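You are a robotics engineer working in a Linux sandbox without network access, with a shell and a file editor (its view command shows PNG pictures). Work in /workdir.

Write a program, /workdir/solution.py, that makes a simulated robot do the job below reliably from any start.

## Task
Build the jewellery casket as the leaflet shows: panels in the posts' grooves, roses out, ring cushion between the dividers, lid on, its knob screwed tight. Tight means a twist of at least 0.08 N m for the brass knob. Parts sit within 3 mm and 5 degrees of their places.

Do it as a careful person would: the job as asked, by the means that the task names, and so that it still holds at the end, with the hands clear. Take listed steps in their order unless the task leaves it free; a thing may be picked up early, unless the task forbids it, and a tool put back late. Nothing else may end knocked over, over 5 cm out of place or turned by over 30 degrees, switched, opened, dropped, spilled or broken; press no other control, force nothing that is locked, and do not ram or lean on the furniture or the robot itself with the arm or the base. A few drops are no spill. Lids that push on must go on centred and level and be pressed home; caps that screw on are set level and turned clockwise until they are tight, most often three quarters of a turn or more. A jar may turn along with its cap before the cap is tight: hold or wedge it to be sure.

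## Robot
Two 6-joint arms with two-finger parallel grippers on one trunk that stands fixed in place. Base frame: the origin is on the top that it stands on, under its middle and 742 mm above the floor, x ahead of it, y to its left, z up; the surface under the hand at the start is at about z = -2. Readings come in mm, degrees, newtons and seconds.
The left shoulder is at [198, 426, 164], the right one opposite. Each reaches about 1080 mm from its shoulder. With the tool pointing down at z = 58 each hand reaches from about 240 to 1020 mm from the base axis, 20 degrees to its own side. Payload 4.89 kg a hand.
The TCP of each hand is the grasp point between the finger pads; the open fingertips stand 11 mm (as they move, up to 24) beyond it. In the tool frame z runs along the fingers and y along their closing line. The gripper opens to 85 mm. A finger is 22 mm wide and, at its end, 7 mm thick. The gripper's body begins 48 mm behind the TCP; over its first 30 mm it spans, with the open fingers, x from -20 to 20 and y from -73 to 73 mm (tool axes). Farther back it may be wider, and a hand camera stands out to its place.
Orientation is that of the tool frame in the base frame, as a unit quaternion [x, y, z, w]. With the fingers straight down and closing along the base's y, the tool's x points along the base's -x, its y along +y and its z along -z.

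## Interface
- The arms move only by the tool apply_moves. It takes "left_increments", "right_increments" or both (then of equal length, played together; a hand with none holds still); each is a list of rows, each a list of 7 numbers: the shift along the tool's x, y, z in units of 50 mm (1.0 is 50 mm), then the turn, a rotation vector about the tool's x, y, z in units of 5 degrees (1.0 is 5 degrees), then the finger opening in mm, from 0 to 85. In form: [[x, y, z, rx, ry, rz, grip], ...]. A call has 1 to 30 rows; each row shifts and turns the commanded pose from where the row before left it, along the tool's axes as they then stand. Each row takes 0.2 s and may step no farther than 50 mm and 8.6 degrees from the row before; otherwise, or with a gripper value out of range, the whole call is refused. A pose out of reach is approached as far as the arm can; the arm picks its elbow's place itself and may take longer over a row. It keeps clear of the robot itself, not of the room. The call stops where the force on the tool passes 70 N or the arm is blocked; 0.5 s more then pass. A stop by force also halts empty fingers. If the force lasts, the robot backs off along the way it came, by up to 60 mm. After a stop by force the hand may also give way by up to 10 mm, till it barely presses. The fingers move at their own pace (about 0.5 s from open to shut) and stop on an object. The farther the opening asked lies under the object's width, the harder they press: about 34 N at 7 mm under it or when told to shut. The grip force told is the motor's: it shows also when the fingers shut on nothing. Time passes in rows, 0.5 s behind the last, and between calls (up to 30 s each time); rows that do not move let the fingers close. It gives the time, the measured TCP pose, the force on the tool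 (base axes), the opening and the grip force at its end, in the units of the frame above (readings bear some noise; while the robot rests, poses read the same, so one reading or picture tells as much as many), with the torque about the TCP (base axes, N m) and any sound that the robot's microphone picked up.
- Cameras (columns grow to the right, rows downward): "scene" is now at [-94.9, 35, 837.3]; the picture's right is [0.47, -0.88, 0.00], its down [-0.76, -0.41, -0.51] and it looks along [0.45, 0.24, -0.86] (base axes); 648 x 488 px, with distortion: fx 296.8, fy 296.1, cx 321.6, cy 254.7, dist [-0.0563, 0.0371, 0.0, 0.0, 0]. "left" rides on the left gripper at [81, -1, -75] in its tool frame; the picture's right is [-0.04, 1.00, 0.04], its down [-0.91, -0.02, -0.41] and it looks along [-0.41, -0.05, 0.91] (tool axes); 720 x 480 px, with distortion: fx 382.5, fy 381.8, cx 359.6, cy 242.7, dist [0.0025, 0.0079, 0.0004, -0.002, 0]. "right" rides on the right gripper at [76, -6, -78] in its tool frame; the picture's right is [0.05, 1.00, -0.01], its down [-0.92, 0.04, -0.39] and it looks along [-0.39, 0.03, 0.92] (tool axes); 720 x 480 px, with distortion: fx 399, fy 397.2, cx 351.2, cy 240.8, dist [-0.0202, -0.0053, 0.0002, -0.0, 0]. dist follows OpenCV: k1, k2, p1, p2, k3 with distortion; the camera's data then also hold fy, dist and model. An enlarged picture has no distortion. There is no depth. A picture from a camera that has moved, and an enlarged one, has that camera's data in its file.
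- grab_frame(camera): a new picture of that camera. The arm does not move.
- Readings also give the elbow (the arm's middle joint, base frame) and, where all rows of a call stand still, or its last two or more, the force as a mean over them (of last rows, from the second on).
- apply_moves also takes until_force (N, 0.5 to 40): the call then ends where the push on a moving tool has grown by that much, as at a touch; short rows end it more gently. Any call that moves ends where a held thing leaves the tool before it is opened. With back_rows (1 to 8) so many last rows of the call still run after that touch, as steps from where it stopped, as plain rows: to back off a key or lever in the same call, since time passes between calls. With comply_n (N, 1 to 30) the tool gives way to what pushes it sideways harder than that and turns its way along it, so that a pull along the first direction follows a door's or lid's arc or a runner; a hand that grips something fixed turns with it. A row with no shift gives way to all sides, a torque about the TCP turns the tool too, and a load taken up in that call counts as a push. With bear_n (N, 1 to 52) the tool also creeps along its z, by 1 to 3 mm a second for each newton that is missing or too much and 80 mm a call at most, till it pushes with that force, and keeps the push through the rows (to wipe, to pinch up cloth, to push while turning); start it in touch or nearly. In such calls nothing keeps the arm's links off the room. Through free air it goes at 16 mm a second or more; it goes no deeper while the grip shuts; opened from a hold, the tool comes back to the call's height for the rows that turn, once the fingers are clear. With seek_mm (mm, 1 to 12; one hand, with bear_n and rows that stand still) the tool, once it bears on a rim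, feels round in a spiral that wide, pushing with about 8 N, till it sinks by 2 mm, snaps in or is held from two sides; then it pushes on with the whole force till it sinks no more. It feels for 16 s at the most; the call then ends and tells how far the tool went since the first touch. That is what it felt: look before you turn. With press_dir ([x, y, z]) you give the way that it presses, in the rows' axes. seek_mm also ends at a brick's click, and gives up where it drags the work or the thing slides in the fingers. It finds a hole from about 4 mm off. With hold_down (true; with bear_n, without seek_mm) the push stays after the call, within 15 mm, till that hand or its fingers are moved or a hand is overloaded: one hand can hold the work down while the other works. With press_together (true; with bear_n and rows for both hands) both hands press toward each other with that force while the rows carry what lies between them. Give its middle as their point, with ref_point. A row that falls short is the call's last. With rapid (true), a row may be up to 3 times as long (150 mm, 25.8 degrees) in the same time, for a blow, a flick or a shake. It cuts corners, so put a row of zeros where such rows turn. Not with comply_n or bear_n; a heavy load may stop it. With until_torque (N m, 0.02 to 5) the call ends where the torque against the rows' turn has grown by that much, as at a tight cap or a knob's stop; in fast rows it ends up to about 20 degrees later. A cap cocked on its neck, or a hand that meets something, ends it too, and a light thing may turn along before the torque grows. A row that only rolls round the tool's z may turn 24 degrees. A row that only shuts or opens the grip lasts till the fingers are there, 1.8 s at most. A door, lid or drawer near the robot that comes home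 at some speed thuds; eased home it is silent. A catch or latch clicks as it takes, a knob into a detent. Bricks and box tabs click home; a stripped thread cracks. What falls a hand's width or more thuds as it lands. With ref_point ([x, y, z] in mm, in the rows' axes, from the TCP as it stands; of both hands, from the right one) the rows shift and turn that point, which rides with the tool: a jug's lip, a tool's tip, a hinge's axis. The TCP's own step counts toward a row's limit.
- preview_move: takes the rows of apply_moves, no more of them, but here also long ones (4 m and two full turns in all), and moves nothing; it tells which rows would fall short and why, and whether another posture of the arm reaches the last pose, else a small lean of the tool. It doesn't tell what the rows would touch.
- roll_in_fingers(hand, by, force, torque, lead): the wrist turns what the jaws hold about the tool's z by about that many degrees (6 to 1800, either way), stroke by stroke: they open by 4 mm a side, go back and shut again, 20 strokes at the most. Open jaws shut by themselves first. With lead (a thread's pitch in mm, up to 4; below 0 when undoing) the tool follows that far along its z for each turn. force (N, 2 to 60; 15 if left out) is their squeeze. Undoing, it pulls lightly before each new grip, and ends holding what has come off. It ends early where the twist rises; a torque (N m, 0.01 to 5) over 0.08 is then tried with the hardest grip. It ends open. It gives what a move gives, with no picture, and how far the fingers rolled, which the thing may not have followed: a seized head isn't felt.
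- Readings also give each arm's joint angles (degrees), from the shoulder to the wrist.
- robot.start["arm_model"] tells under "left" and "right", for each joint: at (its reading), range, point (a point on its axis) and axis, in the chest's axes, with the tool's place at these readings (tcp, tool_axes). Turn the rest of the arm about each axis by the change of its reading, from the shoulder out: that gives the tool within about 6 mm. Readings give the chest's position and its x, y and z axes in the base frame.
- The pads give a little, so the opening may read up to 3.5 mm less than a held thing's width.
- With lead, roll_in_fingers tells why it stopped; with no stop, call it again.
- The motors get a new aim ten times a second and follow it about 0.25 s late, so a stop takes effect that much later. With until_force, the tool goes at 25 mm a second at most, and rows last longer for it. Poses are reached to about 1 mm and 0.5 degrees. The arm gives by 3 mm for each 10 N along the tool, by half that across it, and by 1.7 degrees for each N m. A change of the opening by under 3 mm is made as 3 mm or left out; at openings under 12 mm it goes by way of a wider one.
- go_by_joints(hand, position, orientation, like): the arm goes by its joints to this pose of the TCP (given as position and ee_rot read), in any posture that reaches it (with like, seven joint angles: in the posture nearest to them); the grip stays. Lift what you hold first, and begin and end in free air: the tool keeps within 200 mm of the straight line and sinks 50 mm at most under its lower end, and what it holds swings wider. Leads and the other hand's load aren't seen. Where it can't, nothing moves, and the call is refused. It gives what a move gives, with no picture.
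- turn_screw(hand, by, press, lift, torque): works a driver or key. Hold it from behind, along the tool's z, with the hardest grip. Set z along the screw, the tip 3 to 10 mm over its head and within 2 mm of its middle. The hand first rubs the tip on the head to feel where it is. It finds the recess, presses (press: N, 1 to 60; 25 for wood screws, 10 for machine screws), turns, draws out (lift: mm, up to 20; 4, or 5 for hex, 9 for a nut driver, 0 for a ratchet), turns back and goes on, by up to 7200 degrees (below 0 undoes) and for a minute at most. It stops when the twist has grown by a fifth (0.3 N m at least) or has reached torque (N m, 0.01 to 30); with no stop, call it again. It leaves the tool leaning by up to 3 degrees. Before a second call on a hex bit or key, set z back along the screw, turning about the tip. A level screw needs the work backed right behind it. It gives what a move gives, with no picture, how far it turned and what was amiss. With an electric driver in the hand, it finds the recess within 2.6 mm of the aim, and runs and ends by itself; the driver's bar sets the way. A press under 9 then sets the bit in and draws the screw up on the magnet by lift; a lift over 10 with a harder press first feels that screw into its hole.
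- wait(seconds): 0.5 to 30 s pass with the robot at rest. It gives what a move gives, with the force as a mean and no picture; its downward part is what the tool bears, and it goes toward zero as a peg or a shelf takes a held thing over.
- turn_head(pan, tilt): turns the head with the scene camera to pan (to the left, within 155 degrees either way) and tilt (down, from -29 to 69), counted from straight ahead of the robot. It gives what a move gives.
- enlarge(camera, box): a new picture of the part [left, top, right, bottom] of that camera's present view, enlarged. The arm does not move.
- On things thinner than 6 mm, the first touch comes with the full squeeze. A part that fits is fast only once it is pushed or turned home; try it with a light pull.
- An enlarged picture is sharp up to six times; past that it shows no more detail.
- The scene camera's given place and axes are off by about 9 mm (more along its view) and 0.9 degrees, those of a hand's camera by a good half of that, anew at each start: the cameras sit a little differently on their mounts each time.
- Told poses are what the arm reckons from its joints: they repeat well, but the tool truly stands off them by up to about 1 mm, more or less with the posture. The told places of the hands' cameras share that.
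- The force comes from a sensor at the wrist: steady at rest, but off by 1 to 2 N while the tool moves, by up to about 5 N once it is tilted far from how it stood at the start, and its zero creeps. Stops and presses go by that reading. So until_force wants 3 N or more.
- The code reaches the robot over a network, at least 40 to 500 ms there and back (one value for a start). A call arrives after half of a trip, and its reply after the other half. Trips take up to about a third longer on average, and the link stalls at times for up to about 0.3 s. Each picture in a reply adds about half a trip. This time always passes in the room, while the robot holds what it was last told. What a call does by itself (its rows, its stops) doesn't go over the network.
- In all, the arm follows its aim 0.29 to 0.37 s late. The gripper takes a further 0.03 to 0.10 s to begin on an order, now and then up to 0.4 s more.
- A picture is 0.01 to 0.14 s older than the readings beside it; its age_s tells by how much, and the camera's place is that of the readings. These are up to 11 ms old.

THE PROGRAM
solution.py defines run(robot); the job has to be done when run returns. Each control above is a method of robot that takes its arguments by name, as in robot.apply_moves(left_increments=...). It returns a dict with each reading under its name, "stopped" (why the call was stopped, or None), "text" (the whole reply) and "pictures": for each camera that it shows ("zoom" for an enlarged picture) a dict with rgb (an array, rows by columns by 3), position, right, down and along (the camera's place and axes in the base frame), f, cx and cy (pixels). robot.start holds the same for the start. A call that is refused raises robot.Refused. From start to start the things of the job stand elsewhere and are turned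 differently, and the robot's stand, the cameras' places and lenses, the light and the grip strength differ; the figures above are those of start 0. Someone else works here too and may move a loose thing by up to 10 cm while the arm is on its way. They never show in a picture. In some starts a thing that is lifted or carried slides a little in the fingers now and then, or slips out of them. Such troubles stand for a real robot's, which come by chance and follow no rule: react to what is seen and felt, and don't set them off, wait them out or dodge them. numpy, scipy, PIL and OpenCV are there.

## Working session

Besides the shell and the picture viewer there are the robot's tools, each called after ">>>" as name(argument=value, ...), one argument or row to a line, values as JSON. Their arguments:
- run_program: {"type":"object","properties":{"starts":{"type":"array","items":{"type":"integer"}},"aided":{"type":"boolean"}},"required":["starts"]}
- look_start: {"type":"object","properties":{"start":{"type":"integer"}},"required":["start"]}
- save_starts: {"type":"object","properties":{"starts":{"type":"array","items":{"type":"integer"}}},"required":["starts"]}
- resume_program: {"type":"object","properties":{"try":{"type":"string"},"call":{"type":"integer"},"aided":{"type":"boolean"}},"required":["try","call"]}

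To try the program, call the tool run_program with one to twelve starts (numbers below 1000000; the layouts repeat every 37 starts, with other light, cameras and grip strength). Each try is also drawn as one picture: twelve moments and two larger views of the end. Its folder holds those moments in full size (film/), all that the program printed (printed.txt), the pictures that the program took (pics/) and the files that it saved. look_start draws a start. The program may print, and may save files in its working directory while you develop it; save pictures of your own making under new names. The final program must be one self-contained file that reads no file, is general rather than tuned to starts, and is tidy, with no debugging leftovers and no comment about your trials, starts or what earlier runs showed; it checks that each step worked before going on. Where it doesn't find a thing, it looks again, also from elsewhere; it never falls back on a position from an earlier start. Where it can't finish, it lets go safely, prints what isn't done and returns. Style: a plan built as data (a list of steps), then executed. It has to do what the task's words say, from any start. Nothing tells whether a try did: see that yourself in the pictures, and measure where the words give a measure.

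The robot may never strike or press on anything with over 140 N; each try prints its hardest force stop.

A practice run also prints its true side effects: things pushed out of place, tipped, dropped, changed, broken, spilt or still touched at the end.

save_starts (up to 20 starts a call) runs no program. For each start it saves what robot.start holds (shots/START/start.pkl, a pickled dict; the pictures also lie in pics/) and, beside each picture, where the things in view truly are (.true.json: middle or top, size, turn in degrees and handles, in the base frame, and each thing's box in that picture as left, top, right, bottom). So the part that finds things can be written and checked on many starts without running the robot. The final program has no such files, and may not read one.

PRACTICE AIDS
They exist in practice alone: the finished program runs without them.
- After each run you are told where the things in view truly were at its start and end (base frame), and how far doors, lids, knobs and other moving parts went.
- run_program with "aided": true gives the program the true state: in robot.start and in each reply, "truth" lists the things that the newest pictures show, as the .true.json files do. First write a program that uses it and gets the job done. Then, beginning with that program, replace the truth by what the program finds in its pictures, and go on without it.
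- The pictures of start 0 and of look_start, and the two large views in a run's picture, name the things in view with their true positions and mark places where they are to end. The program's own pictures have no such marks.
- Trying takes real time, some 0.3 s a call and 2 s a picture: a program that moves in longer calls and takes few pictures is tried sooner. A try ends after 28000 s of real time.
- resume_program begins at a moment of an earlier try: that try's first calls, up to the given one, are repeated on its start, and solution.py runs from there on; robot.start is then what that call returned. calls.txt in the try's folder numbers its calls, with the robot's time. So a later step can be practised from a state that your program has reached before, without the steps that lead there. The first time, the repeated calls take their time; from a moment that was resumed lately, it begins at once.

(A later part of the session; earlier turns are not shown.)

```bash
cd /workdir && cat src/30_vision.py src/40_finding.py
```

```text
# ---------------------------------------------------------------------------- pictures

class View:
    """A hand camera's picture, with the hand's pose and opening at that moment."""

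    def __init__(self, picture, lens, opening):
        self.lens, self.opening = lens, opening
        self.rgb = np.asarray(picture["rgb"])
        self.size = np.array(self.rgb.shape[1::-1])
        self.told = frame(picture["position"], picture["along"], picture["right"])
        self.focal = np.array([picture["f"], picture.get("fy") or picture["f"]], float)
        self.centre = np.array([picture["cx"], picture["cy"]], float)
        self.dist = np.array(picture.get("dist", np.zeros(5)), float)
        self.matrix = np.array([[self.focal[0], 0, self.centre[0]],
                                [0, self.focal[1], self.centre[1]], [0, 0, 1]])

    @property
    def pose(self):
        return self.told @ self.lens.correction

    @property
    def eye(self):
        return self.pose[:3, 3]

    @property
    def tool(self):
        return self.told @ inverse(self.lens.mount)

    def fingers(self):
        return [box.moved(self.tool) for box in finger_boxes(self.opening)]

    def project(self, points, pose=None):
        local = carry(inverse(self.pose if pose is None else pose), points)
        depth = np.maximum(local[..., 2], 1.0)
        x, y = np.clip(local[..., 0] / depth, -9, 9), np.clip(local[..., 1] / depth, -9, 9)
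        k1, k2, p1, p2, k3 = self.dist
        r2 = np.minimum(x * x + y * y, 2.2)
        gain = 1 + r2 * (k1 + r2 * (k2 + r2 * k3))
        bent = [x * gain + 2 * p1 * x * y + p2 * (r2 + 2 * x * x),
                y * gain + 2 * p2 * x * y + p1 * (r2 + 2 * y * y)]
        return np.stack(bent, -1) * self.focal + self.centre

    def on_level(self, pixels, z):
        """Where the rays through these pixels meet the level plane at z."""
        pixels = np.asarray(pixels, float).reshape(-1, 1, 2)
        flat = cv2.undistortPoints(pixels, self.matrix, self.dist)[:, 0]
        rays = np.c_[flat, np.ones(len(flat))] @ self.pose[:3, :3].T
        return self.eye + rays * (z - self.eye[2]) / rays[:, 2:]

    def frames(self, points, border=4):
        pixels = self.project(points)
        return ((pixels > border) & (pixels < self.size - 1 - border)).all(-1)

    def shows(self, points, boxes=()):
        """Which points are in the picture and hidden neither by the fingers nor by the boxes."""
        seen, eye = self.frames(points), self.eye
        for box in [finger.grown(np.array([1.0, 0.3, 1.0])) for finger in self.fingers()] + list(boxes):
            if seen.any():
                seen[seen] = ~box.hides(eye, points[seen])
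        return seen

    def colours(self, points):
        """The picture's colours at an array of points."""
        pixels = self.project(points).astype(np.float32)
        rows = pixels.reshape(len(pixels), -1, 2)
        found = cv2.remap(self.rgb, rows, None, cv2.INTER_LINEAR, borderMode=cv2.BORDER_REPLICATE)
        return found.reshape(*pixels.shape[:-1], 3).astype(np.float32)

    def covered(self, boxes):
        """The mask of the pixels that these boxes cover."""
        mask = np.zeros(self.rgb.shape[:2], np.uint8)
        for box in boxes:
            cv2.fillConvexPoly(mask, cv2.convexHull(np.round(self.project(box.corners())).astype(np.int32)), 1)
        return mask > 0

    @cached_property
    def tones(self):
        """The picture's tones, counted from those of the blue work board."""
        tones = tones_of(cv2.GaussianBlur(self.rgb.astype(np.float32), (0, 0), 0.8))
        some = tones[::4, ::4].reshape(-1, 3)
        bluest = np.argsort(some[:, 1] - some[:, 2])[len(some) // 40:len(some) // 14]
        return tones - np.median(some[bluest], 0)


def tones_of(rgb):
    """Brightness, redness and blueness, as logarithms: shade changes only the first."""
    red, green, blue = np.moveaxis(np.log(rgb + 10.0), -1, 0)
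    return np.stack([(red + green + blue) / 3, red - green, blue - green], -1)


@dataclass
class Lens:
    """Where a hand camera is told to sit on the tool, and how it truly stands off that."""
    mount: np.ndarray
    correction: np.ndarray


# ---------------------------------------------------------------------------- edge fitting

def outline(part, view, others):
    """The part's edge points that the view shows, with the direction along and across each."""
    edges, rotation = part.shape.edges, part.pose[:3, :3].T
    points = carry(part.pose, edges[:, :3])
    along, face, other, outward = (edges[:, i:i + 3] @ rotation for i in (3, 6, 9, 12))
    radius, change = edges[:, 15:16], edges[:, 16]
    sight = unit(view.eye - points)
    across = unit(np.cross(along, sight))
    front, other_front = dot(face, sight) > 0, dot(other, sight) > 0
    crease = (front & other_front)[:, None]
    across *= np.where(dot(across, np.where(crease, outward, face + other)) < 0, -1, 1)[:, None]
    keep = (front | other_front) & (np.abs(dot(along, sight)) < 0.97)
    keep &= ~crease[:, 0] | (radius[:, 0] < 0.9)
    blockers = [box.grown(-0.1) for box in part.boxes()] + list(others)
    keep[keep] = view.shows((points + 0.5 * sight)[keep], blockers)
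    points = points + radius * (np.where(crease, unit(face + other), across) - face - other)
    return points[keep], along[keep], across[keep], change[keep]


class Profiles:
    """How sharply one picture changes on short lines across a part's expected edges."""

    def __init__(self, part, view, others, reach):
        self.points, along, self.across, change = outline(part, view, others)
        self.count = len(self.points)
        if not self.count:
            return
        self.pixel = np.median((self.points - view.eye) @ view.pose[:3, 2]) / view.focal[0]
        self.step = max(self.pixel / 2, 0.06)
        steps = int(np.ceil(reach / self.step)) + 6
        self.offsets = np.arange(-steps, steps + 1) * self.step
        lines = self.points[:, None] + self.across[:, None] * self.offsets[:, None]
        spread = np.linspace(-1, 1, 5)[:, None] * max(0.7, 1.5 * self.pixel)
        tones = tones_of(view.colours(lines[:, :, None] + along[:, None, None] * spread).mean(2))
        slope = ndimage.gaussian_filter1d(tones, 1.5, axis=1, order=1) * 6
        self.strength = np.select([change[:, None] == DARKER, change[:, None] == PALER],
                                  [-slope[..., 0], -slope[..., 0] - 1.5 * slope[..., 2]],
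                                  length(slope * (1.0, 1.6, 1.0)))

    def peaks(self, expected, window):
        """The offset and strength of the best edge near the expected offset on each line."""
        s = self.strength
        crest = (s[:, 1:-1] >= s[:, :-2]) & (s[:, 1:-1] > s[:, 2:]) & (s[:, 1:-1] > 0.06)
        nearness = np.exp(-0.5 * ((self.offsets[1:-1] - expected[:, None]) / max(window, self.pixel)) ** 2)
        best = (crest * np.minimum(s[:, 1:-1], 0.7) * nearness).argmax(1)
        rows = np.arange(self.count)
        before, peak, after = s[rows, best], s[rows, best + 1], s[rows, best + 2]
        between = np.clip((before - after) / (2 * (before - 2 * peak + after) - 1e-9), -0.5, 0.5)
        return self.offsets[best + 1] + between * self.step, peak * crest[rows, best]

    def expected(self, change):
        return dot(carry(change, self.points) - self.points, self.across)

    def agreement(self, change):
        """For each line, how clear an edge lies just where the moved part would have it: 0 to 1."""
        expected = self.expected(change)
        found, strength = self.peaks(expected, 0.4)
        miss = (found - expected) / max(0.3, 0.7 * self.pixel)
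        return np.clip(strength / 0.2, 0, 1) * np.exp(-0.5 * miss ** 2)


@dataclass
class Fit:
    pose: np.ndarray
    score: float      # the share of the expected edges that the pictures bear out
    worst: float      # that share in the poorest picture


def fit_edges(part, views, others, slack, windows=(1.5, 0.8, 0.4), anchor=None):
    """Moves the part's pose till its edges lie on those in the views.

    slack tells how far the pose may be off the anchor, as six_of does, about the part's middle."""
    to_middle = shift(z=part.size[2] / 2)
    anchor = (part.pose if anchor is None else anchor) @ to_middle
    stiffness = np.diag(1 / np.square(slack))
    lines, change = [], np.eye(4)
    for window in windows:
        part = part.at(change @ part.pose)
        lines = [Profiles(part, view, others, 2 * window) for view in views]
        lines = [line for line in lines if line.count]
        if not lines:
            return Fit(part.pose, 0.0, 0.0)
        start = middle = part.pose @ to_middle
        change = np.eye(4)
        for narrowing in (1.0, 1.0, 0.7, 0.5, 0.4):
            normal, pull = stiffness.copy(), -stiffness @ six_of(inverse(anchor) @ middle)
            for line in lines:
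                expected = line.expected(change)
                found, strength = line.peaks(expected, window * max(narrowing, 0.7))
                noise = np.hypot(0.1, 0.4 * line.pixel)
                miss = found - expected
                weight = np.clip(strength / 0.4, 0, 1) ** 2 / (4 * noise ** 2)
                weight /= (1 + (miss / max(window * narrowing, 2 * noise)) ** 2) ** 2
                across = line.across @ middle[:3, :3]
                rows = np.c_[across, np.radians(np.cross(carry(inverse(start), line.points), across))]
                normal += rows.T @ (rows * weight[:, None])
                pull += rows.T @ (miss * weight)
            middle = middle @ motion(np.linalg.solve(normal, pull))
            change = middle @ inverse(start)
    agreements = [line.agreement(change) for line in lines]
    score = np.concatenate(agreements).mean()
    return Fit(trued(change @ part.pose), score, min([score] + [each.mean() for each in agreements if len(each) > 20]))
# ---------------------------------------------------------------------------- finding things

UPRIGHT = (4, 4, 1.5, 0.3, 0.3, 8)    # slack of a part that stands on the board
ANY_WAY = (4, 4, 4, 8, 8, 8)


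def ramp(values, low, high):
    return np.clip((values - low) / (high - low), 0, 1)


def reddish(view):
    return ramp(view.tones[..., 1], 0.14, 0.34)


def deep_red(view):
    return ramp(view.tones[..., 1], 0.28, 0.44)


def pink(view):
    return deep_red(view) * ramp(view.tones[..., 2], -0.22, -0.1)


def brassy(view):
    return ramp(view.tones[..., 1], 0.08, 0.18) * ramp(view.tones[..., 2], -0.42, -0.58)


class Chart:
    """A level grid onto which pictures are laid, so that what lies at its height comes out sharp."""

    def __init__(self, pose, size, cell=1.0):
        self.cell = cell
        self.cells = tuple(int(side / cell) for side in size)
        self.pose = pose @ shift(-size[0] / 2, -size[1] / 2)

    def lay(self, view, image, z):
        """Lays an image that is rid of distortion onto the grid at height z."""
        plane = (inverse(view.pose) @ self.pose @ shift(z=z))[:3, [0, 1, 3]] * (self.cell, self.cell, 1)
        return cv2.warpPerspective(image, view.matrix @ plane, self.cells,
                                   flags=cv2.INTER_LINEAR | cv2.WARP_INVERSE_MAP)

    def cut(self, views, colour, z, known=()):
        """How much of a colour the views agree on at height z, leaving out the known boxes."""
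        total = 0
        for view in views:
            free = 1.0 - view.covered([box.grown(1.0) for box in view.fingers() + list(known)])
            image = np.dstack([colour(view) * free, free]).astype(np.float32)
            total = total + self.lay(view, cv2.undistort(image, view.matrix, view.dist), z)
        return total[..., 0] / np.maximum(total[..., 1], min(len(views), 1.5))

    def spot(self, column, row, yaw=0.0):
        return self.pose @ shift(column * self.cell, row * self.cell) @ turn(Z, yaw)

    def matches(self, field, size, border, yaws, most=8):
        """The best places of a rectangle that is high in the field, with a low border."""
        radius = int((length(np.divide(size, 2) + border) + 1) / self.cell)
        x, y = np.meshgrid(*[np.arange(-radius, radius + 1) * self.cell] * 2)
        best, best_yaw = np.full(field.shape, -9.0), np.zeros(field.shape)
        for yaw in yaws:
            c, s = turn(Z, yaw)[:2, 0]
            outside = np.maximum(np.abs(c * x + s * y) - size[0] / 2, np.abs(c * y - s * x) - size[1] / 2)
            inner = ramp(outside, self.cell / 2, -self.cell / 2)
            ring = ramp(outside - border, self.cell / 2, -self.cell / 2) - inner
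            kernel = (inner / inner.sum() - ring / ring.sum()).astype(np.float32)
            score = cv2.filter2D(field, -1, kernel, borderType=cv2.BORDER_CONSTANT)
            best_yaw[score > best] = yaw
            best = np.maximum(best, score)
        found = []
        for _ in range(most):
            row, column = np.unravel_index(best.argmax(), best.shape)
            found.append((best[row, column], self.spot(column, row, best_yaw[row, column])))
            cv2.circle(best, (int(column), int(row)), int(12 / self.cell), -9.0, -1)
        return found


def find_lid(chart, views, scale, yaws=range(0, 180, 3), known=()):
    """The lid's pose, by its pale inlay in red wood, or None. The chart lies at the lid's foot."""
    field = chart.cut(views, deep_red, SIZE["lid"][2] * scale, known)
    score, pose = chart.matches(-field, np.multiply(INLAY, scale), 9, yaws, 1)[0]
    log("lid match", score)  #DEV
    return pose if score > 0.4 else None


def find_plinth(chart, views, scale):
    """The plinth's pose, by its pink lining, or None. The chart lies at the plinth's foot."""
    field = chart.cut(views, pink, SIZE["plinth"][2] * scale)
    size = np.multiply((PAD_EDGES[2], PAD_HALF_WIDTH), 2 * scale)
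    score, pose = chart.matches(field, size, 15, range(-90, 90, 2), 1)[0]
    log("plinth match", score)  #DEV
    return pose if score > 0.45 else None


def top_colour(part, views, colour):
    """How much of the colour the views show on the part's top, in its poorest fifth."""
    size = part.size
    long_side = (X, Y)[int(size[1] > size[0])] * size * (0.5 if part.kind in ("post", "knob") else 0.95)
    points = carry(part.pose, np.linspace(-0.5, 0.5, 25)[:, None] * long_side + Z * (size[2] - 0.5))
    total, count = np.zeros(25), np.zeros(25)
    for view in views:
        seen = view.shows(points)
        columns, rows = np.round(view.project(points[seen])).astype(int).T
        total[seen] += colour(view)[rows, columns]
        count += seen
    return (total / np.maximum(count, 1)).reshape(5, 5).mean(1).min()


def rose_side(part, views, others):
    """Above zero if the panel's +y face is the pale one with the roses, and not the pink lining."""
    size, paleness = part.size, []
    x, z = np.meshgrid(np.linspace(-0.42, 0.42, 24) * size[0], np.linspace(0.1, 0.9, 9) * size[2])
    for side in (1, -1):
        points = carry(part.pose, np.c_[x.ravel(), np.full(x.size, side * (size[1] / 2 + 0.2)), z.ravel()])
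        pale = []
        for view in views:
            facing = unit(view.eye - points) @ part.pose[:3, 1] * side > 0.2
            columns, rows = np.round(view.project(points[facing & view.shows(points, others)])).astype(int).T
            tones = view.tones[rows, columns]
            pale += list(tones @ (0.3, -1.0, -1.0))
        paleness.append(np.percentile(pale, 60) if len(pale) > 10 else -0.15)
    log("rose", np.round(paleness, 2))  #DEV
    return paleness[0] - paleness[1]


def fit_any_turn(part, views, others, slack, windows=(2.0, 1.0, 0.5)):
    """Like fit_edges, but tries a post's grooves on all four sides."""
    fit = fit_edges(part, views, others, slack, windows)
    if part.kind != "post":
        return fit
    turned = [part.at(fit.pose @ turn(Z, yaw)) for yaw in (0, 90, 180, 270)]
    fits = [fit_edges(each, views, others, slack, windows[-2:]) for each in turned]
    log("grooves", [round(fit.score, 2) for fit in fits])  #DEV
    return max(fits, key=lambda fit: fit.score)


def find_standing(chart, views, model, count, known):
    """Up to count parts like the model that stand upright on the chart."""
    kind, size = model.kind, model.size
    colour = brassy if kind == "knob" else reddish
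    yaws = {"post": range(0, 90, 6), "knob": [0]}.get(kind, range(0, 180, 2))
    field = chart.cut(views, colour, size[2] - (3.5 if kind in ("cushion", "knob") else 1.0), known)
    found = []
    for score, pose in chart.matches(field, size[:2] * (0.85 if kind == "knob" else 1), 4, yaws, count + 4):
        part = model.at(pose)
        if score < 0.15 or len(found) == count:
            break
        if any(other.hull().distance(part.middle) < 6 for other in found):
            continue
        others = list(known) + [box for other in found for box in other.boxes()]
        fit = fit_any_turn(part, views, others, UPRIGHT)
        part.pose = fit.pose
        cover = top_colour(part, views, colour)
        log("standing", kind, "match %.2f fit %.2f cover %.2f" % (score, fit.score, cover), P(part.pose))  #DEV
        if fit.score > 0.42 and cover > 0.75:
            found.append(part)
    return found


class Leftovers:
    """What the views show of the kit beyond the known boxes: parts that lie or lean."""

    def __init__(self, views, known):
        self.views, self.evidence = views, []
        for view in views:
            redness = view.tones[..., 1]
            evidence = ramp(redness, 0.1, 0.2) - ramp(redness, 0.12, 0.05)
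            evidence[view.covered([box.grown(0.8) for box in view.fingers() + list(known)])] = 0
            self.evidence.append(np.cumsum(np.pad(evidence, ((0, 0), (1, 0))), axis=1))

    def under(self, box):
        """The evidence that the box covers, in square mm a view: red counts for it, blue against."""
        total, corners = [], box.corners()
        for view, sums in zip(self.views, self.evidence):
            pixels = view.project(corners)
            if (pixels < 0).any() or (pixels > view.size - 1).any():
                continue
            ring = cv2.convexHull(pixels.astype(np.float32))[:, 0]
            runs = np.roll(ring, -1, 0) - ring
            along = ring[:, None] + runs[:, None] * ((np.arange(24, dtype=np.float32) + 0.5) / 24)[:, None]
            area = cv2.remap(sums, along + np.float32([0.5, 0]), None, cv2.INTER_LINEAR).mean(1) @ runs[:, 1]
            total.append(area * ((box.pose[:3, 3] - view.eye) @ view.pose[:3, 2] / view.focal[0]) ** 2)
        return np.mean(total) if total else 0.0


# ---------------------------------------------------------------------------- calibration

def sight_inlay(lid, view):
    """The view, points of the inlay's rim on the unscaled lid, their pixels and the rim's normals
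    there; None if the view does not show the inlay near where the lid is thought to be."""
    chart = Chart(lid.pose, (300, 200), 1.5)
    field = -chart.cut([view], deep_red, lid.size[2])
    trials = [(*chart.matches(field, np.multiply(INLAY, scale), 6, range(-8, 9, 2), 1)[0], scale)
              for scale in lid.shape.scale * np.arange(0.85, 1.16, 0.03)]
    _, pose, scale = max(trials, key=lambda trial: trial[0])
    seen = Part("lid", shape_of("lid", scale), raised(pose, lid.size[2] - SIZE["lid"][2] * scale))
    seen.shape.edges = seen.shape.edges[seen.shape.edges[:, 16] == DARKER]
    fit = fit_edges(seen, [view], (), (8, 8, 12, 4, 4, 4), (3.0, 1.5, 0.8))
    log("inlay", scale, fit.score, P(fit.pose))  #DEV
    if fit.score < 0.75:
        return None
    lines = Profiles(seen.at(fit.pose), view, (), 1.0)
    offsets, strength = lines.peaks(np.zeros(lines.count), 0.5)
    clear = (strength > 0.2) & (np.abs(offsets) < max(0.5, lines.pixel))
    points, across = lines.points[clear], lines.across[clear]
    return (view, carry(inverse(fit.pose), points) / scale,
            view.project(points + across * offsets[clear, None]),
            unit(view.project(points + across) - view.project(points)))


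def calibrate(lid, sightings):
    """The camera's correction, the lid's pose and the kit's scale that best explain the
    sightings (view, points, pixels, normals), and each view's error in pixels."""
    def misses(x):
        pose = lid.pose @ motion(x[6:12])
        return [dot(view.project(carry(pose, points * x[12]), view.told @ motion(x[:6])) - pixels, normals)
                for view, points, pixels, normals in sightings]

    def residuals(x):
        return np.concatenate(misses(x) + [x[:3] / 6, x[3:6] / 0.6])

    x = least_squares(residuals, np.r_[np.zeros(12), lid.shape.scale], loss="soft_l1", x_scale="jac").x
    errors = np.array([np.sqrt(np.mean(miss ** 2)) for miss in misses(x)])
    return motion(x[:6]), lid.pose @ motion(x[6:12]), x[12], errors
```

```bash
cd /workdir && cat src/50_arm.py src/60_bench.py
```

```text
# ---------------------------------------------------------------------------- the arm

WRIST, SIDE_STEP, KNUCKLE = 242.0, 134.0, 100.0    # links from the TCP back to the forearm
WIDE_OPEN = 85.0


def line(start, goal, step, twist=7.0):
    """Evenly spaced poses after start, up to goal."""
    six = six_of(inverse(start) @ goal)
    count = int(np.ceil(max(length(six[:3]) / step, length(six[3:]) / twist, 1e-6)))
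    return [start @ motion(six * n / count) for n in range(1, count + 1)]


class Arm:
    """One arm with its camera. aim is the pose that the robot was last told to take."""

    def __init__(self, robot, side):
        start = robot.start
        self.robot, self.side = robot, side
        self.handedness = 1 if side == "left" else -1
        self.shoulder = np.add(start["arm_model"][side]["point"][0], start["chest position"])
        self.read(start)
        self.aim, self.asked = self.pose, min(self.opening, WIDE_OPEN)
        told = View(start["pictures"][side], None, self.opening).told
        self.lens = Lens(inverse(self.pose) @ told, np.eye(4))

    def read(self, reply):
        self.pose = shift(*reply[self.side + "_position"])
        self.pose[:3, :3] = Rotation.from_quat(reply[self.side + "_ee_rot"]).as_matrix()
        self.force = np.array(reply[self.side + "_ft_force"], float)
        self.moment = np.array(reply[self.side + "_moment"], float)
        self.opening = float(reply[self.side + "_gripper_width"])
        self.stopped = reply["stopped"]

    def neutral(self, position, direction):
        """The tool pose that points this way with the last joint in the middle of its range."""
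        wrist = position - WRIST * unit(direction) - self.shoulder
        aside = np.degrees(np.arcsin(min(1.0, SIDE_STEP / length(wrist[:2]))))
        across = turn(Z, heading(wrist) + self.handedness * aside)[:3, 1]
        return frame(position, direction, np.cross(across, direction))

    def roll(self, pose):
        return heading((inverse(self.neutral(pose[:3, 3], pose[:3, 2])) @ pose)[:3, 0])

    def reaches(self, pose):
        wrist = carry(pose, -WRIST * Z) - self.shoulder
        span = length(wrist + KNUCKLE * self.neutral(pose[:3, 3], pose[:3, 2])[:3, 0])
        camera = carry(pose, (95, 0, -85)) - self.shoulder
        return (length(wrist[:2]) > 219 and 135 < span < 790 and abs(self.roll(pose)) < 168
                and length([*camera[:2], max(camera[2], 0)]) > 135)

    def arc(self, start, goal, step, twist):
        """Poses from start to goal that swing round the shoulder and keep the last joint in range."""
        ends = []
        for pose in (start, goal):
            x, y, z = pose[:3, 3] - self.shoulder
            ends.append(np.r_[heading((x, y)), np.hypot(x, y), z, self.roll(pose), pose[:3, 2]])
        fine = [self.neutral(self.shoulder + carry(turn(Z, swing), (radius, 0, z)), way) @ turn(Z, roll)
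                for swing, radius, z, roll, *way in np.linspace(*ends, 241)]
        efforts = [max(np.divide(apart(a, b), (step, twist))) for a, b in zip(fine[::8], fine[8::8])]
        total = np.r_[0, np.cumsum(efforts)]
        marks = np.linspace(0, total[-1], int(total[-1]) + 2)[1:-1]
        return [fine[round(8 * np.interp(mark, total, range(len(total))))] for mark in marks] + [goal]

    def rows(self, poses):
        steps = [six_of(inverse(a) @ b) for a, b in zip([self.aim] + poses, poses)]
        return [[*map(float, six / (50, 50, 50, 5, 5, 5)), float(self.asked)] for six in steps]

    def can_follow(self, poses):
        some = poses[::-(len(poses) // 30 + 1)][::-1]
        text = self.robot.preview_move(**{self.side + "_increments": self.rows(some)})["text"]
        if "every row is in reach" not in text: log("preview", P(poses[-1]), text[:400])  #DEV
        return "every row is in reach" in text

    def follow(self, poses, **guard):
        """Moves through the poses; tells whether the guard (until_force or until_torque) ended it."""
        poses = [pose for a, b in zip([self.aim] + poses, poses) for pose in line(a, b, 49.0, 8.5)]
        for first in range(0, len(poses), 30):
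            some = poses[first:first + 30]
            self.read(self.robot.apply_moves(**{self.side + "_increments": self.rows(some)}, **guard))
            self.aim = self.pose if self.stopped else trued(some[-1])
            if self.stopped and guard and "as was asked" in self.stopped:
                return True
            if self.stopped:
                raise Trouble("the arm stopped: " + self.stopped)
        return False

    def fly(self, poses):
        """Moves through free air and comes to rest."""
        self.follow(poses + poses[-1:] * 2)
        self.aim = self.aim @ motion(six_of(inverse(self.aim) @ self.pose) / 2)

    def glide(self, goal, step=25.0):
        self.fly(line(self.aim, goal, step))

    def rise(self, height, step=15.0):
        self.glide(raised(self.aim, height), step)

    def feel_down(self, depth, force, step=0.8):
        """Sinks by depth at the most; tells whether it met this much force on the way."""
        start = self.aim
        touched = self.follow(line(start, raised(start, -depth), step), until_force=force)
        self.aim = self.pose
        log("feel %.1f of %.1f" % (start[2, 3] - self.pose[2, 3], depth), touched, force, self.force, self.moment, (self.pose - start)[:2, 3])  #DEV
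        return touched

    def settle(self, goal, miss):
        """Comes to rest at the goal so closely that miss(pose) is below one, if it can.

        The joints stick in small moves, so each try is a hop that stirs them all."""
        neutral = self.neutral(goal[:3, 3], goal[:3, 2])
        hop = shift(z=8) @ neutral @ motion((0, 0, 0, 1.0, 0, 1.8)) @ inverse(neutral)
        for tries in range(1, 12):
            self.follow([hop @ goal] * 2 + [goal] * 2)
            self.aim = goal @ motion(six_of(inverse(goal) @ self.pose) / min(tries + 0.5, 4))
            if miss(self.pose) < 0.9 + tries / 15:
                break
        log("settle", tries, "%.2f" % miss(self.pose), six_of(inverse(goal) @ self.pose))  #DEV

    def grip(self, opening):
        self.asked = float(np.clip(opening, 0, WIDE_OPEN))
        self.follow([self.aim] * 3)

    def look(self):
        picture = self.robot.grab_frame(camera=self.side)["pictures"][self.side]
        return View(picture, self.lens, self.opening)

    def zoom(self, view, points):
        """An enlarged picture of these points in the present view."""
        pixels = np.clip(view.project(points), 0, view.size)
        low, high = pixels.min(0) - 12, pixels.max(0) + 12
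        half = np.clip(((high - low) / view.size).max(), 1 / 6, 1) * view.size / 2
        middle = np.clip((low + high) / 2, half, view.size - half)
        box = [int(round(edge)) for edge in (*(middle - half), *(middle + half))]
        return View(self.robot.enlarge(camera=self.side, box=box)["pictures"]["zoom"], self.lens, self.opening)
# ---------------------------------------------------------------------------- planning

@dataclass
class Handling:
    """How a kind of part is held and put in. Of each list, the first choice is the best."""
    width: float       # what the fingers span
    yaws: tuple        # headings of the tool's x on the part
    depths: tuple      # how far the fingertips reach below the part's top
    slides: tuple      # shifts of the fingers along the tool's x
    pitches: tuple     # leans of the tool about its closing line
    spares: tuple      # how much wider than the part the fingers open
    entry: float       # how far the part sinks from the mouth of its seat
    play: tuple        # how closely it has to be aimed, along its x and y


def both_ways(*values):
    return (0,) + tuple(sign * value for value in values for sign in (1, -1))


HANDLING = {
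    "post": Handling(17.8, (0, 90, 180, 270), (24,), both_ways(4, 8), both_ways(15, 30, 45, 60), (16, 9),
                     TENON_LENGTH, (0.3, 0.3)),
    "long panel": Handling(3.8, (0, 180), (20, 14, 9), both_ways(15, 30, 45), both_ways(15, 30), (14, 9),
                           49.6, (0.6, 0.35)),
    "short panel": Handling(3.8, (0, 180), (20, 14, 9), both_ways(13, 26), both_ways(15, 30), (14, 9),
                            49.6, (0.6, 0.35)),
    "divider": Handling(3.8, (0, 180), (15, 10), both_ways(13, 26), both_ways(15, 30), (14, 9), 5.7, (0.5, 0.3)),
    "cushion": Handling(36.8, (90, 270), (10,), (0,), both_ways(15, 30), (14, 9), 28.6, (0.6, 0.6)),
    "lid": Handling(STUD, (90, 270, 0, 180), (STUD_LENGTH - 1,), (0,), (0,), (12,), LID_PLUG, (0.5, 0.5)),
    "knob": Handling(23.8, tuple(range(0, 360, 30)), (15,), (0,), both_ways(15, 30), (16, 9),
                     STUD_LENGTH, (0.3, 0.3)),
}
PAD = 11.0    # from the fingertips to the middle of what the pads hold
HAND_POINTS = np.vstack([box.skin(14) for box in HAND_BOXES])


@cache
def hand_points(opening):
    return np.vstack([HAND_POINTS] + [box.skin(6) for box in finger_boxes(opening)])


@dataclass
class Grasp:
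    pose: np.ndarray    # of the tool, in the part's frame
    width: float
    opening: float
    pitch: float
    cost: float


def grasps_of(part):
    how = HANDLING[part.kind]
    width = how.width * part.shape.scale
    for yaw, depth, slide, pitch, spare in itertools.product(how.yaws, how.depths, how.slides, how.pitches, how.spares):
        pad = turn(Z, yaw) @ shift(slide, 0, part.size[2] - depth * part.shape.scale + PAD) @ turn(X, 180)
        cost = abs(pitch) / 10 + abs(slide) / 15 + (how.depths[0] - depth) / 6 + (how.spares[0] - spare) / 8
        yield Grasp(pad @ turn(Y, pitch) @ shift(z=PAD - tip_reach(width)), width, width + spare, pitch, cost)


@dataclass(eq=False)
class Seat:
    """A place in the casket: the poses that are right for it, in the plinth's frame, and its part."""
    kind: str
    poses: list
    part: Part = None


@dataclass
class Move:
    """Takes a part to the goal pose: its seat, or with no seat a free spot where it stands upright."""
    part: Part
    grasp: Grasp
    goal: np.ndarray
    seat: Seat
    cost: float


class Bench:
    """What is known of the work board and the things on it."""

    def __init__(self, plinth, board):
        self.plinth, self.board, self.scale = plinth, board, plinth.shape.scale
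        self.shapes = {kind: shape_of(kind, self.scale) for kind in SIZE}
        self.seats = [Seat(kind, poses) for kind in HANDLING for poses in seats_of(kind, self.scale)]
        self.loose = []
        self.fittings = [Box(board @ shift(x * self.scale, y * self.scale), np.array([w / 2, d / 2, h]) * self.scale)
                         for x, y, w, d, h in FITTINGS]
        self.middle = board @ shift(*np.multiply(BOARD_MIDDLE, self.scale))
        self.half = np.multiply(BOARD, self.scale / 2)
        leaflet = self.middle @ shift(0, self.half[1] + 14, -BOARD_THICKNESS) @ turn(X, -25)
        self.surroundings = [Box.between((-900, -900, -100), (900, 900, 0)).moved(board),
                             Box.between((-340, 0, 0), (340, 150, 305)).moved(leaflet)]

    def part(self, kind, pose=None):
        return Part(kind, self.shapes[kind], pose)

    def placed(self, *kinds):
        return [seat.part for seat in self.seats if seat.part and seat.kind in (kinds or HANDLING)]

    def free_seats(self, kind):
        return [seat for seat in self.seats if seat.kind == kind and not seat.part]

    def parts(self, but=None):
        return [part for part in [self.plinth] + self.placed() + self.loose if part is not but]

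    def boxes(self, but=None):
        return self.fittings + [box for part in self.parts(but) for box in part.boxes()]

    def overhang(self, point):
        """How far a point lies beyond the board's rim, where unknown things may stand."""
        return max(0, (np.abs(carry(inverse(self.middle), point)[:2]) - self.half).max())

    def awkwardness(self, arm, tool, opening, obstacles):
        """The cost of bringing the hand down to this pose; infinite if it cannot be done."""
        if angle_between(tool[:3, 2], -Z) > 65 or not all(arm.reaches(raised(tool, up)) for up in (0, 90)):
            return np.inf
        points = carry(tool, hand_points(round(opening)))
        room = clearance(np.vstack([points - Z, points + 15 * Z]), obstacles, 6.0)
        if room < 0:
            return np.inf
        return ((6 - room) ** 2 / 6 + self.overhang(carry(tool, (108, 0, -62))) / 25
                + abs(arm.roll(tool)) / 300 + angle_between(tool[:3, 2], -Z) ** 2 / 1500)

    def picks(self, arm, part):
        """The better grasps by which the part can be taken from where it is, the best first."""
        obstacles = self.boxes(part) + self.surroundings
        grasps, least = [], np.inf
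        for grasp in sorted(grasps_of(part), key=lambda grasp: grasp.cost):
            if grasp.cost > least + 2.5:
                break
            tool = part.pose @ grasp.pose
            grasp.cost += 8 * abs(tool[2, 1]) + self.awkwardness(arm, tool, grasp.opening, obstacles)
            least = min(least, grasp.cost)
            if grasp.cost < np.inf:
                grasps.append(grasp)
        return sorted(grasps, key=lambda grasp: grasp.cost)

    def move_to_seat(self, arm, part, grasps):
        obstacles = self.boxes(part) + self.surroundings
        short = {"cushion": 14, "lid": 2}.get(part.kind, 0)
        best = Move(part, None, None, None, np.inf)
        for grasp in grasps:
            if grasp.cost > best.cost or abs(grasp.pitch) > {"post": 30, "knob": 0}.get(part.kind, 15):
                continue
            for seat in self.free_seats(part.kind):
                for goal in self.plinth.pose @ seat.poses:
                    tool = raised(goal @ grasp.pose, short)
                    swing = abs(arm.roll(tool) - arm.roll(part.pose @ grasp.pose))
                    outward = length(carry(inverse(self.plinth.pose) @ tool, 80 * X)[:2])
                    cost = (grasp.cost + self.awkwardness(arm, tool, grasp.width + 10, obstacles)
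                            + swing / 400 + outward / 100)
                    if cost < best.cost:
                        best = Move(part, grasp, goal, seat, cost)
        return best if best.seat else None

    def free_spots(self, arm, part):
        """Poses in which the part can stand on the board and be taken straight up, the roomiest first."""
        obstacles, skin = self.boxes(part), part.at(np.eye(4)).hull().skin(8)
        grid = itertools.product(*[np.arange(25 - half, half - 25, 15) for half in self.half])
        places = carry(self.middle, [(x, y, 5) for x, y in grid])
        room = np.min([box.distance(places) for box in obstacles], 0)
        merit = np.minimum(room, 45) - length(places - part.middle) / 40
        for place in places[np.argsort(-merit)[:80]]:
            if length((place - arm.shoulder)[:2]) < 250:
                continue
            for yaw in range(0, 360, 30):
                pose = shift(*place - 5 * Z) @ turn(Z, heading(self.board[:3, 0]) + yaw)
                points = carry(pose, skin)
                if clearance(points, obstacles) > 12 and not any(map(self.overhang, part.at(pose).hull().corners())):
                    yield pose

    def move_aside(self, arm, part, grasps):
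        obstacles = self.boxes(part) + self.surroundings
        moves = []
        for goal in self.free_spots(arm, part):
            for grasp in grasps[:6]:
                cost = grasp.cost + self.awkwardness(arm, goal @ grasp.pose, grasp.opening, obstacles)
                if cost < np.inf:
                    moves.append(Move(part, grasp, goal, None, cost + 20))
            if len(moves) > 25:
                break
        return min(moves, key=lambda move: move.cost, default=None)

    def plan(self, arm, parts):
        """The best move of one of these parts: to a seat, or else to where it can be gripped anew."""
        picks = [(part, self.picks(arm, part)) for part in parts]
        for planner in (self.move_to_seat, self.move_aside):
            moves = [move for part, grasps in picks if grasps and (move := planner(arm, part, grasps))]
            if moves:
                return min(moves, key=lambda move: move.cost)
        raise Trouble("there is no room to grip the " + parts[0].kind)
```

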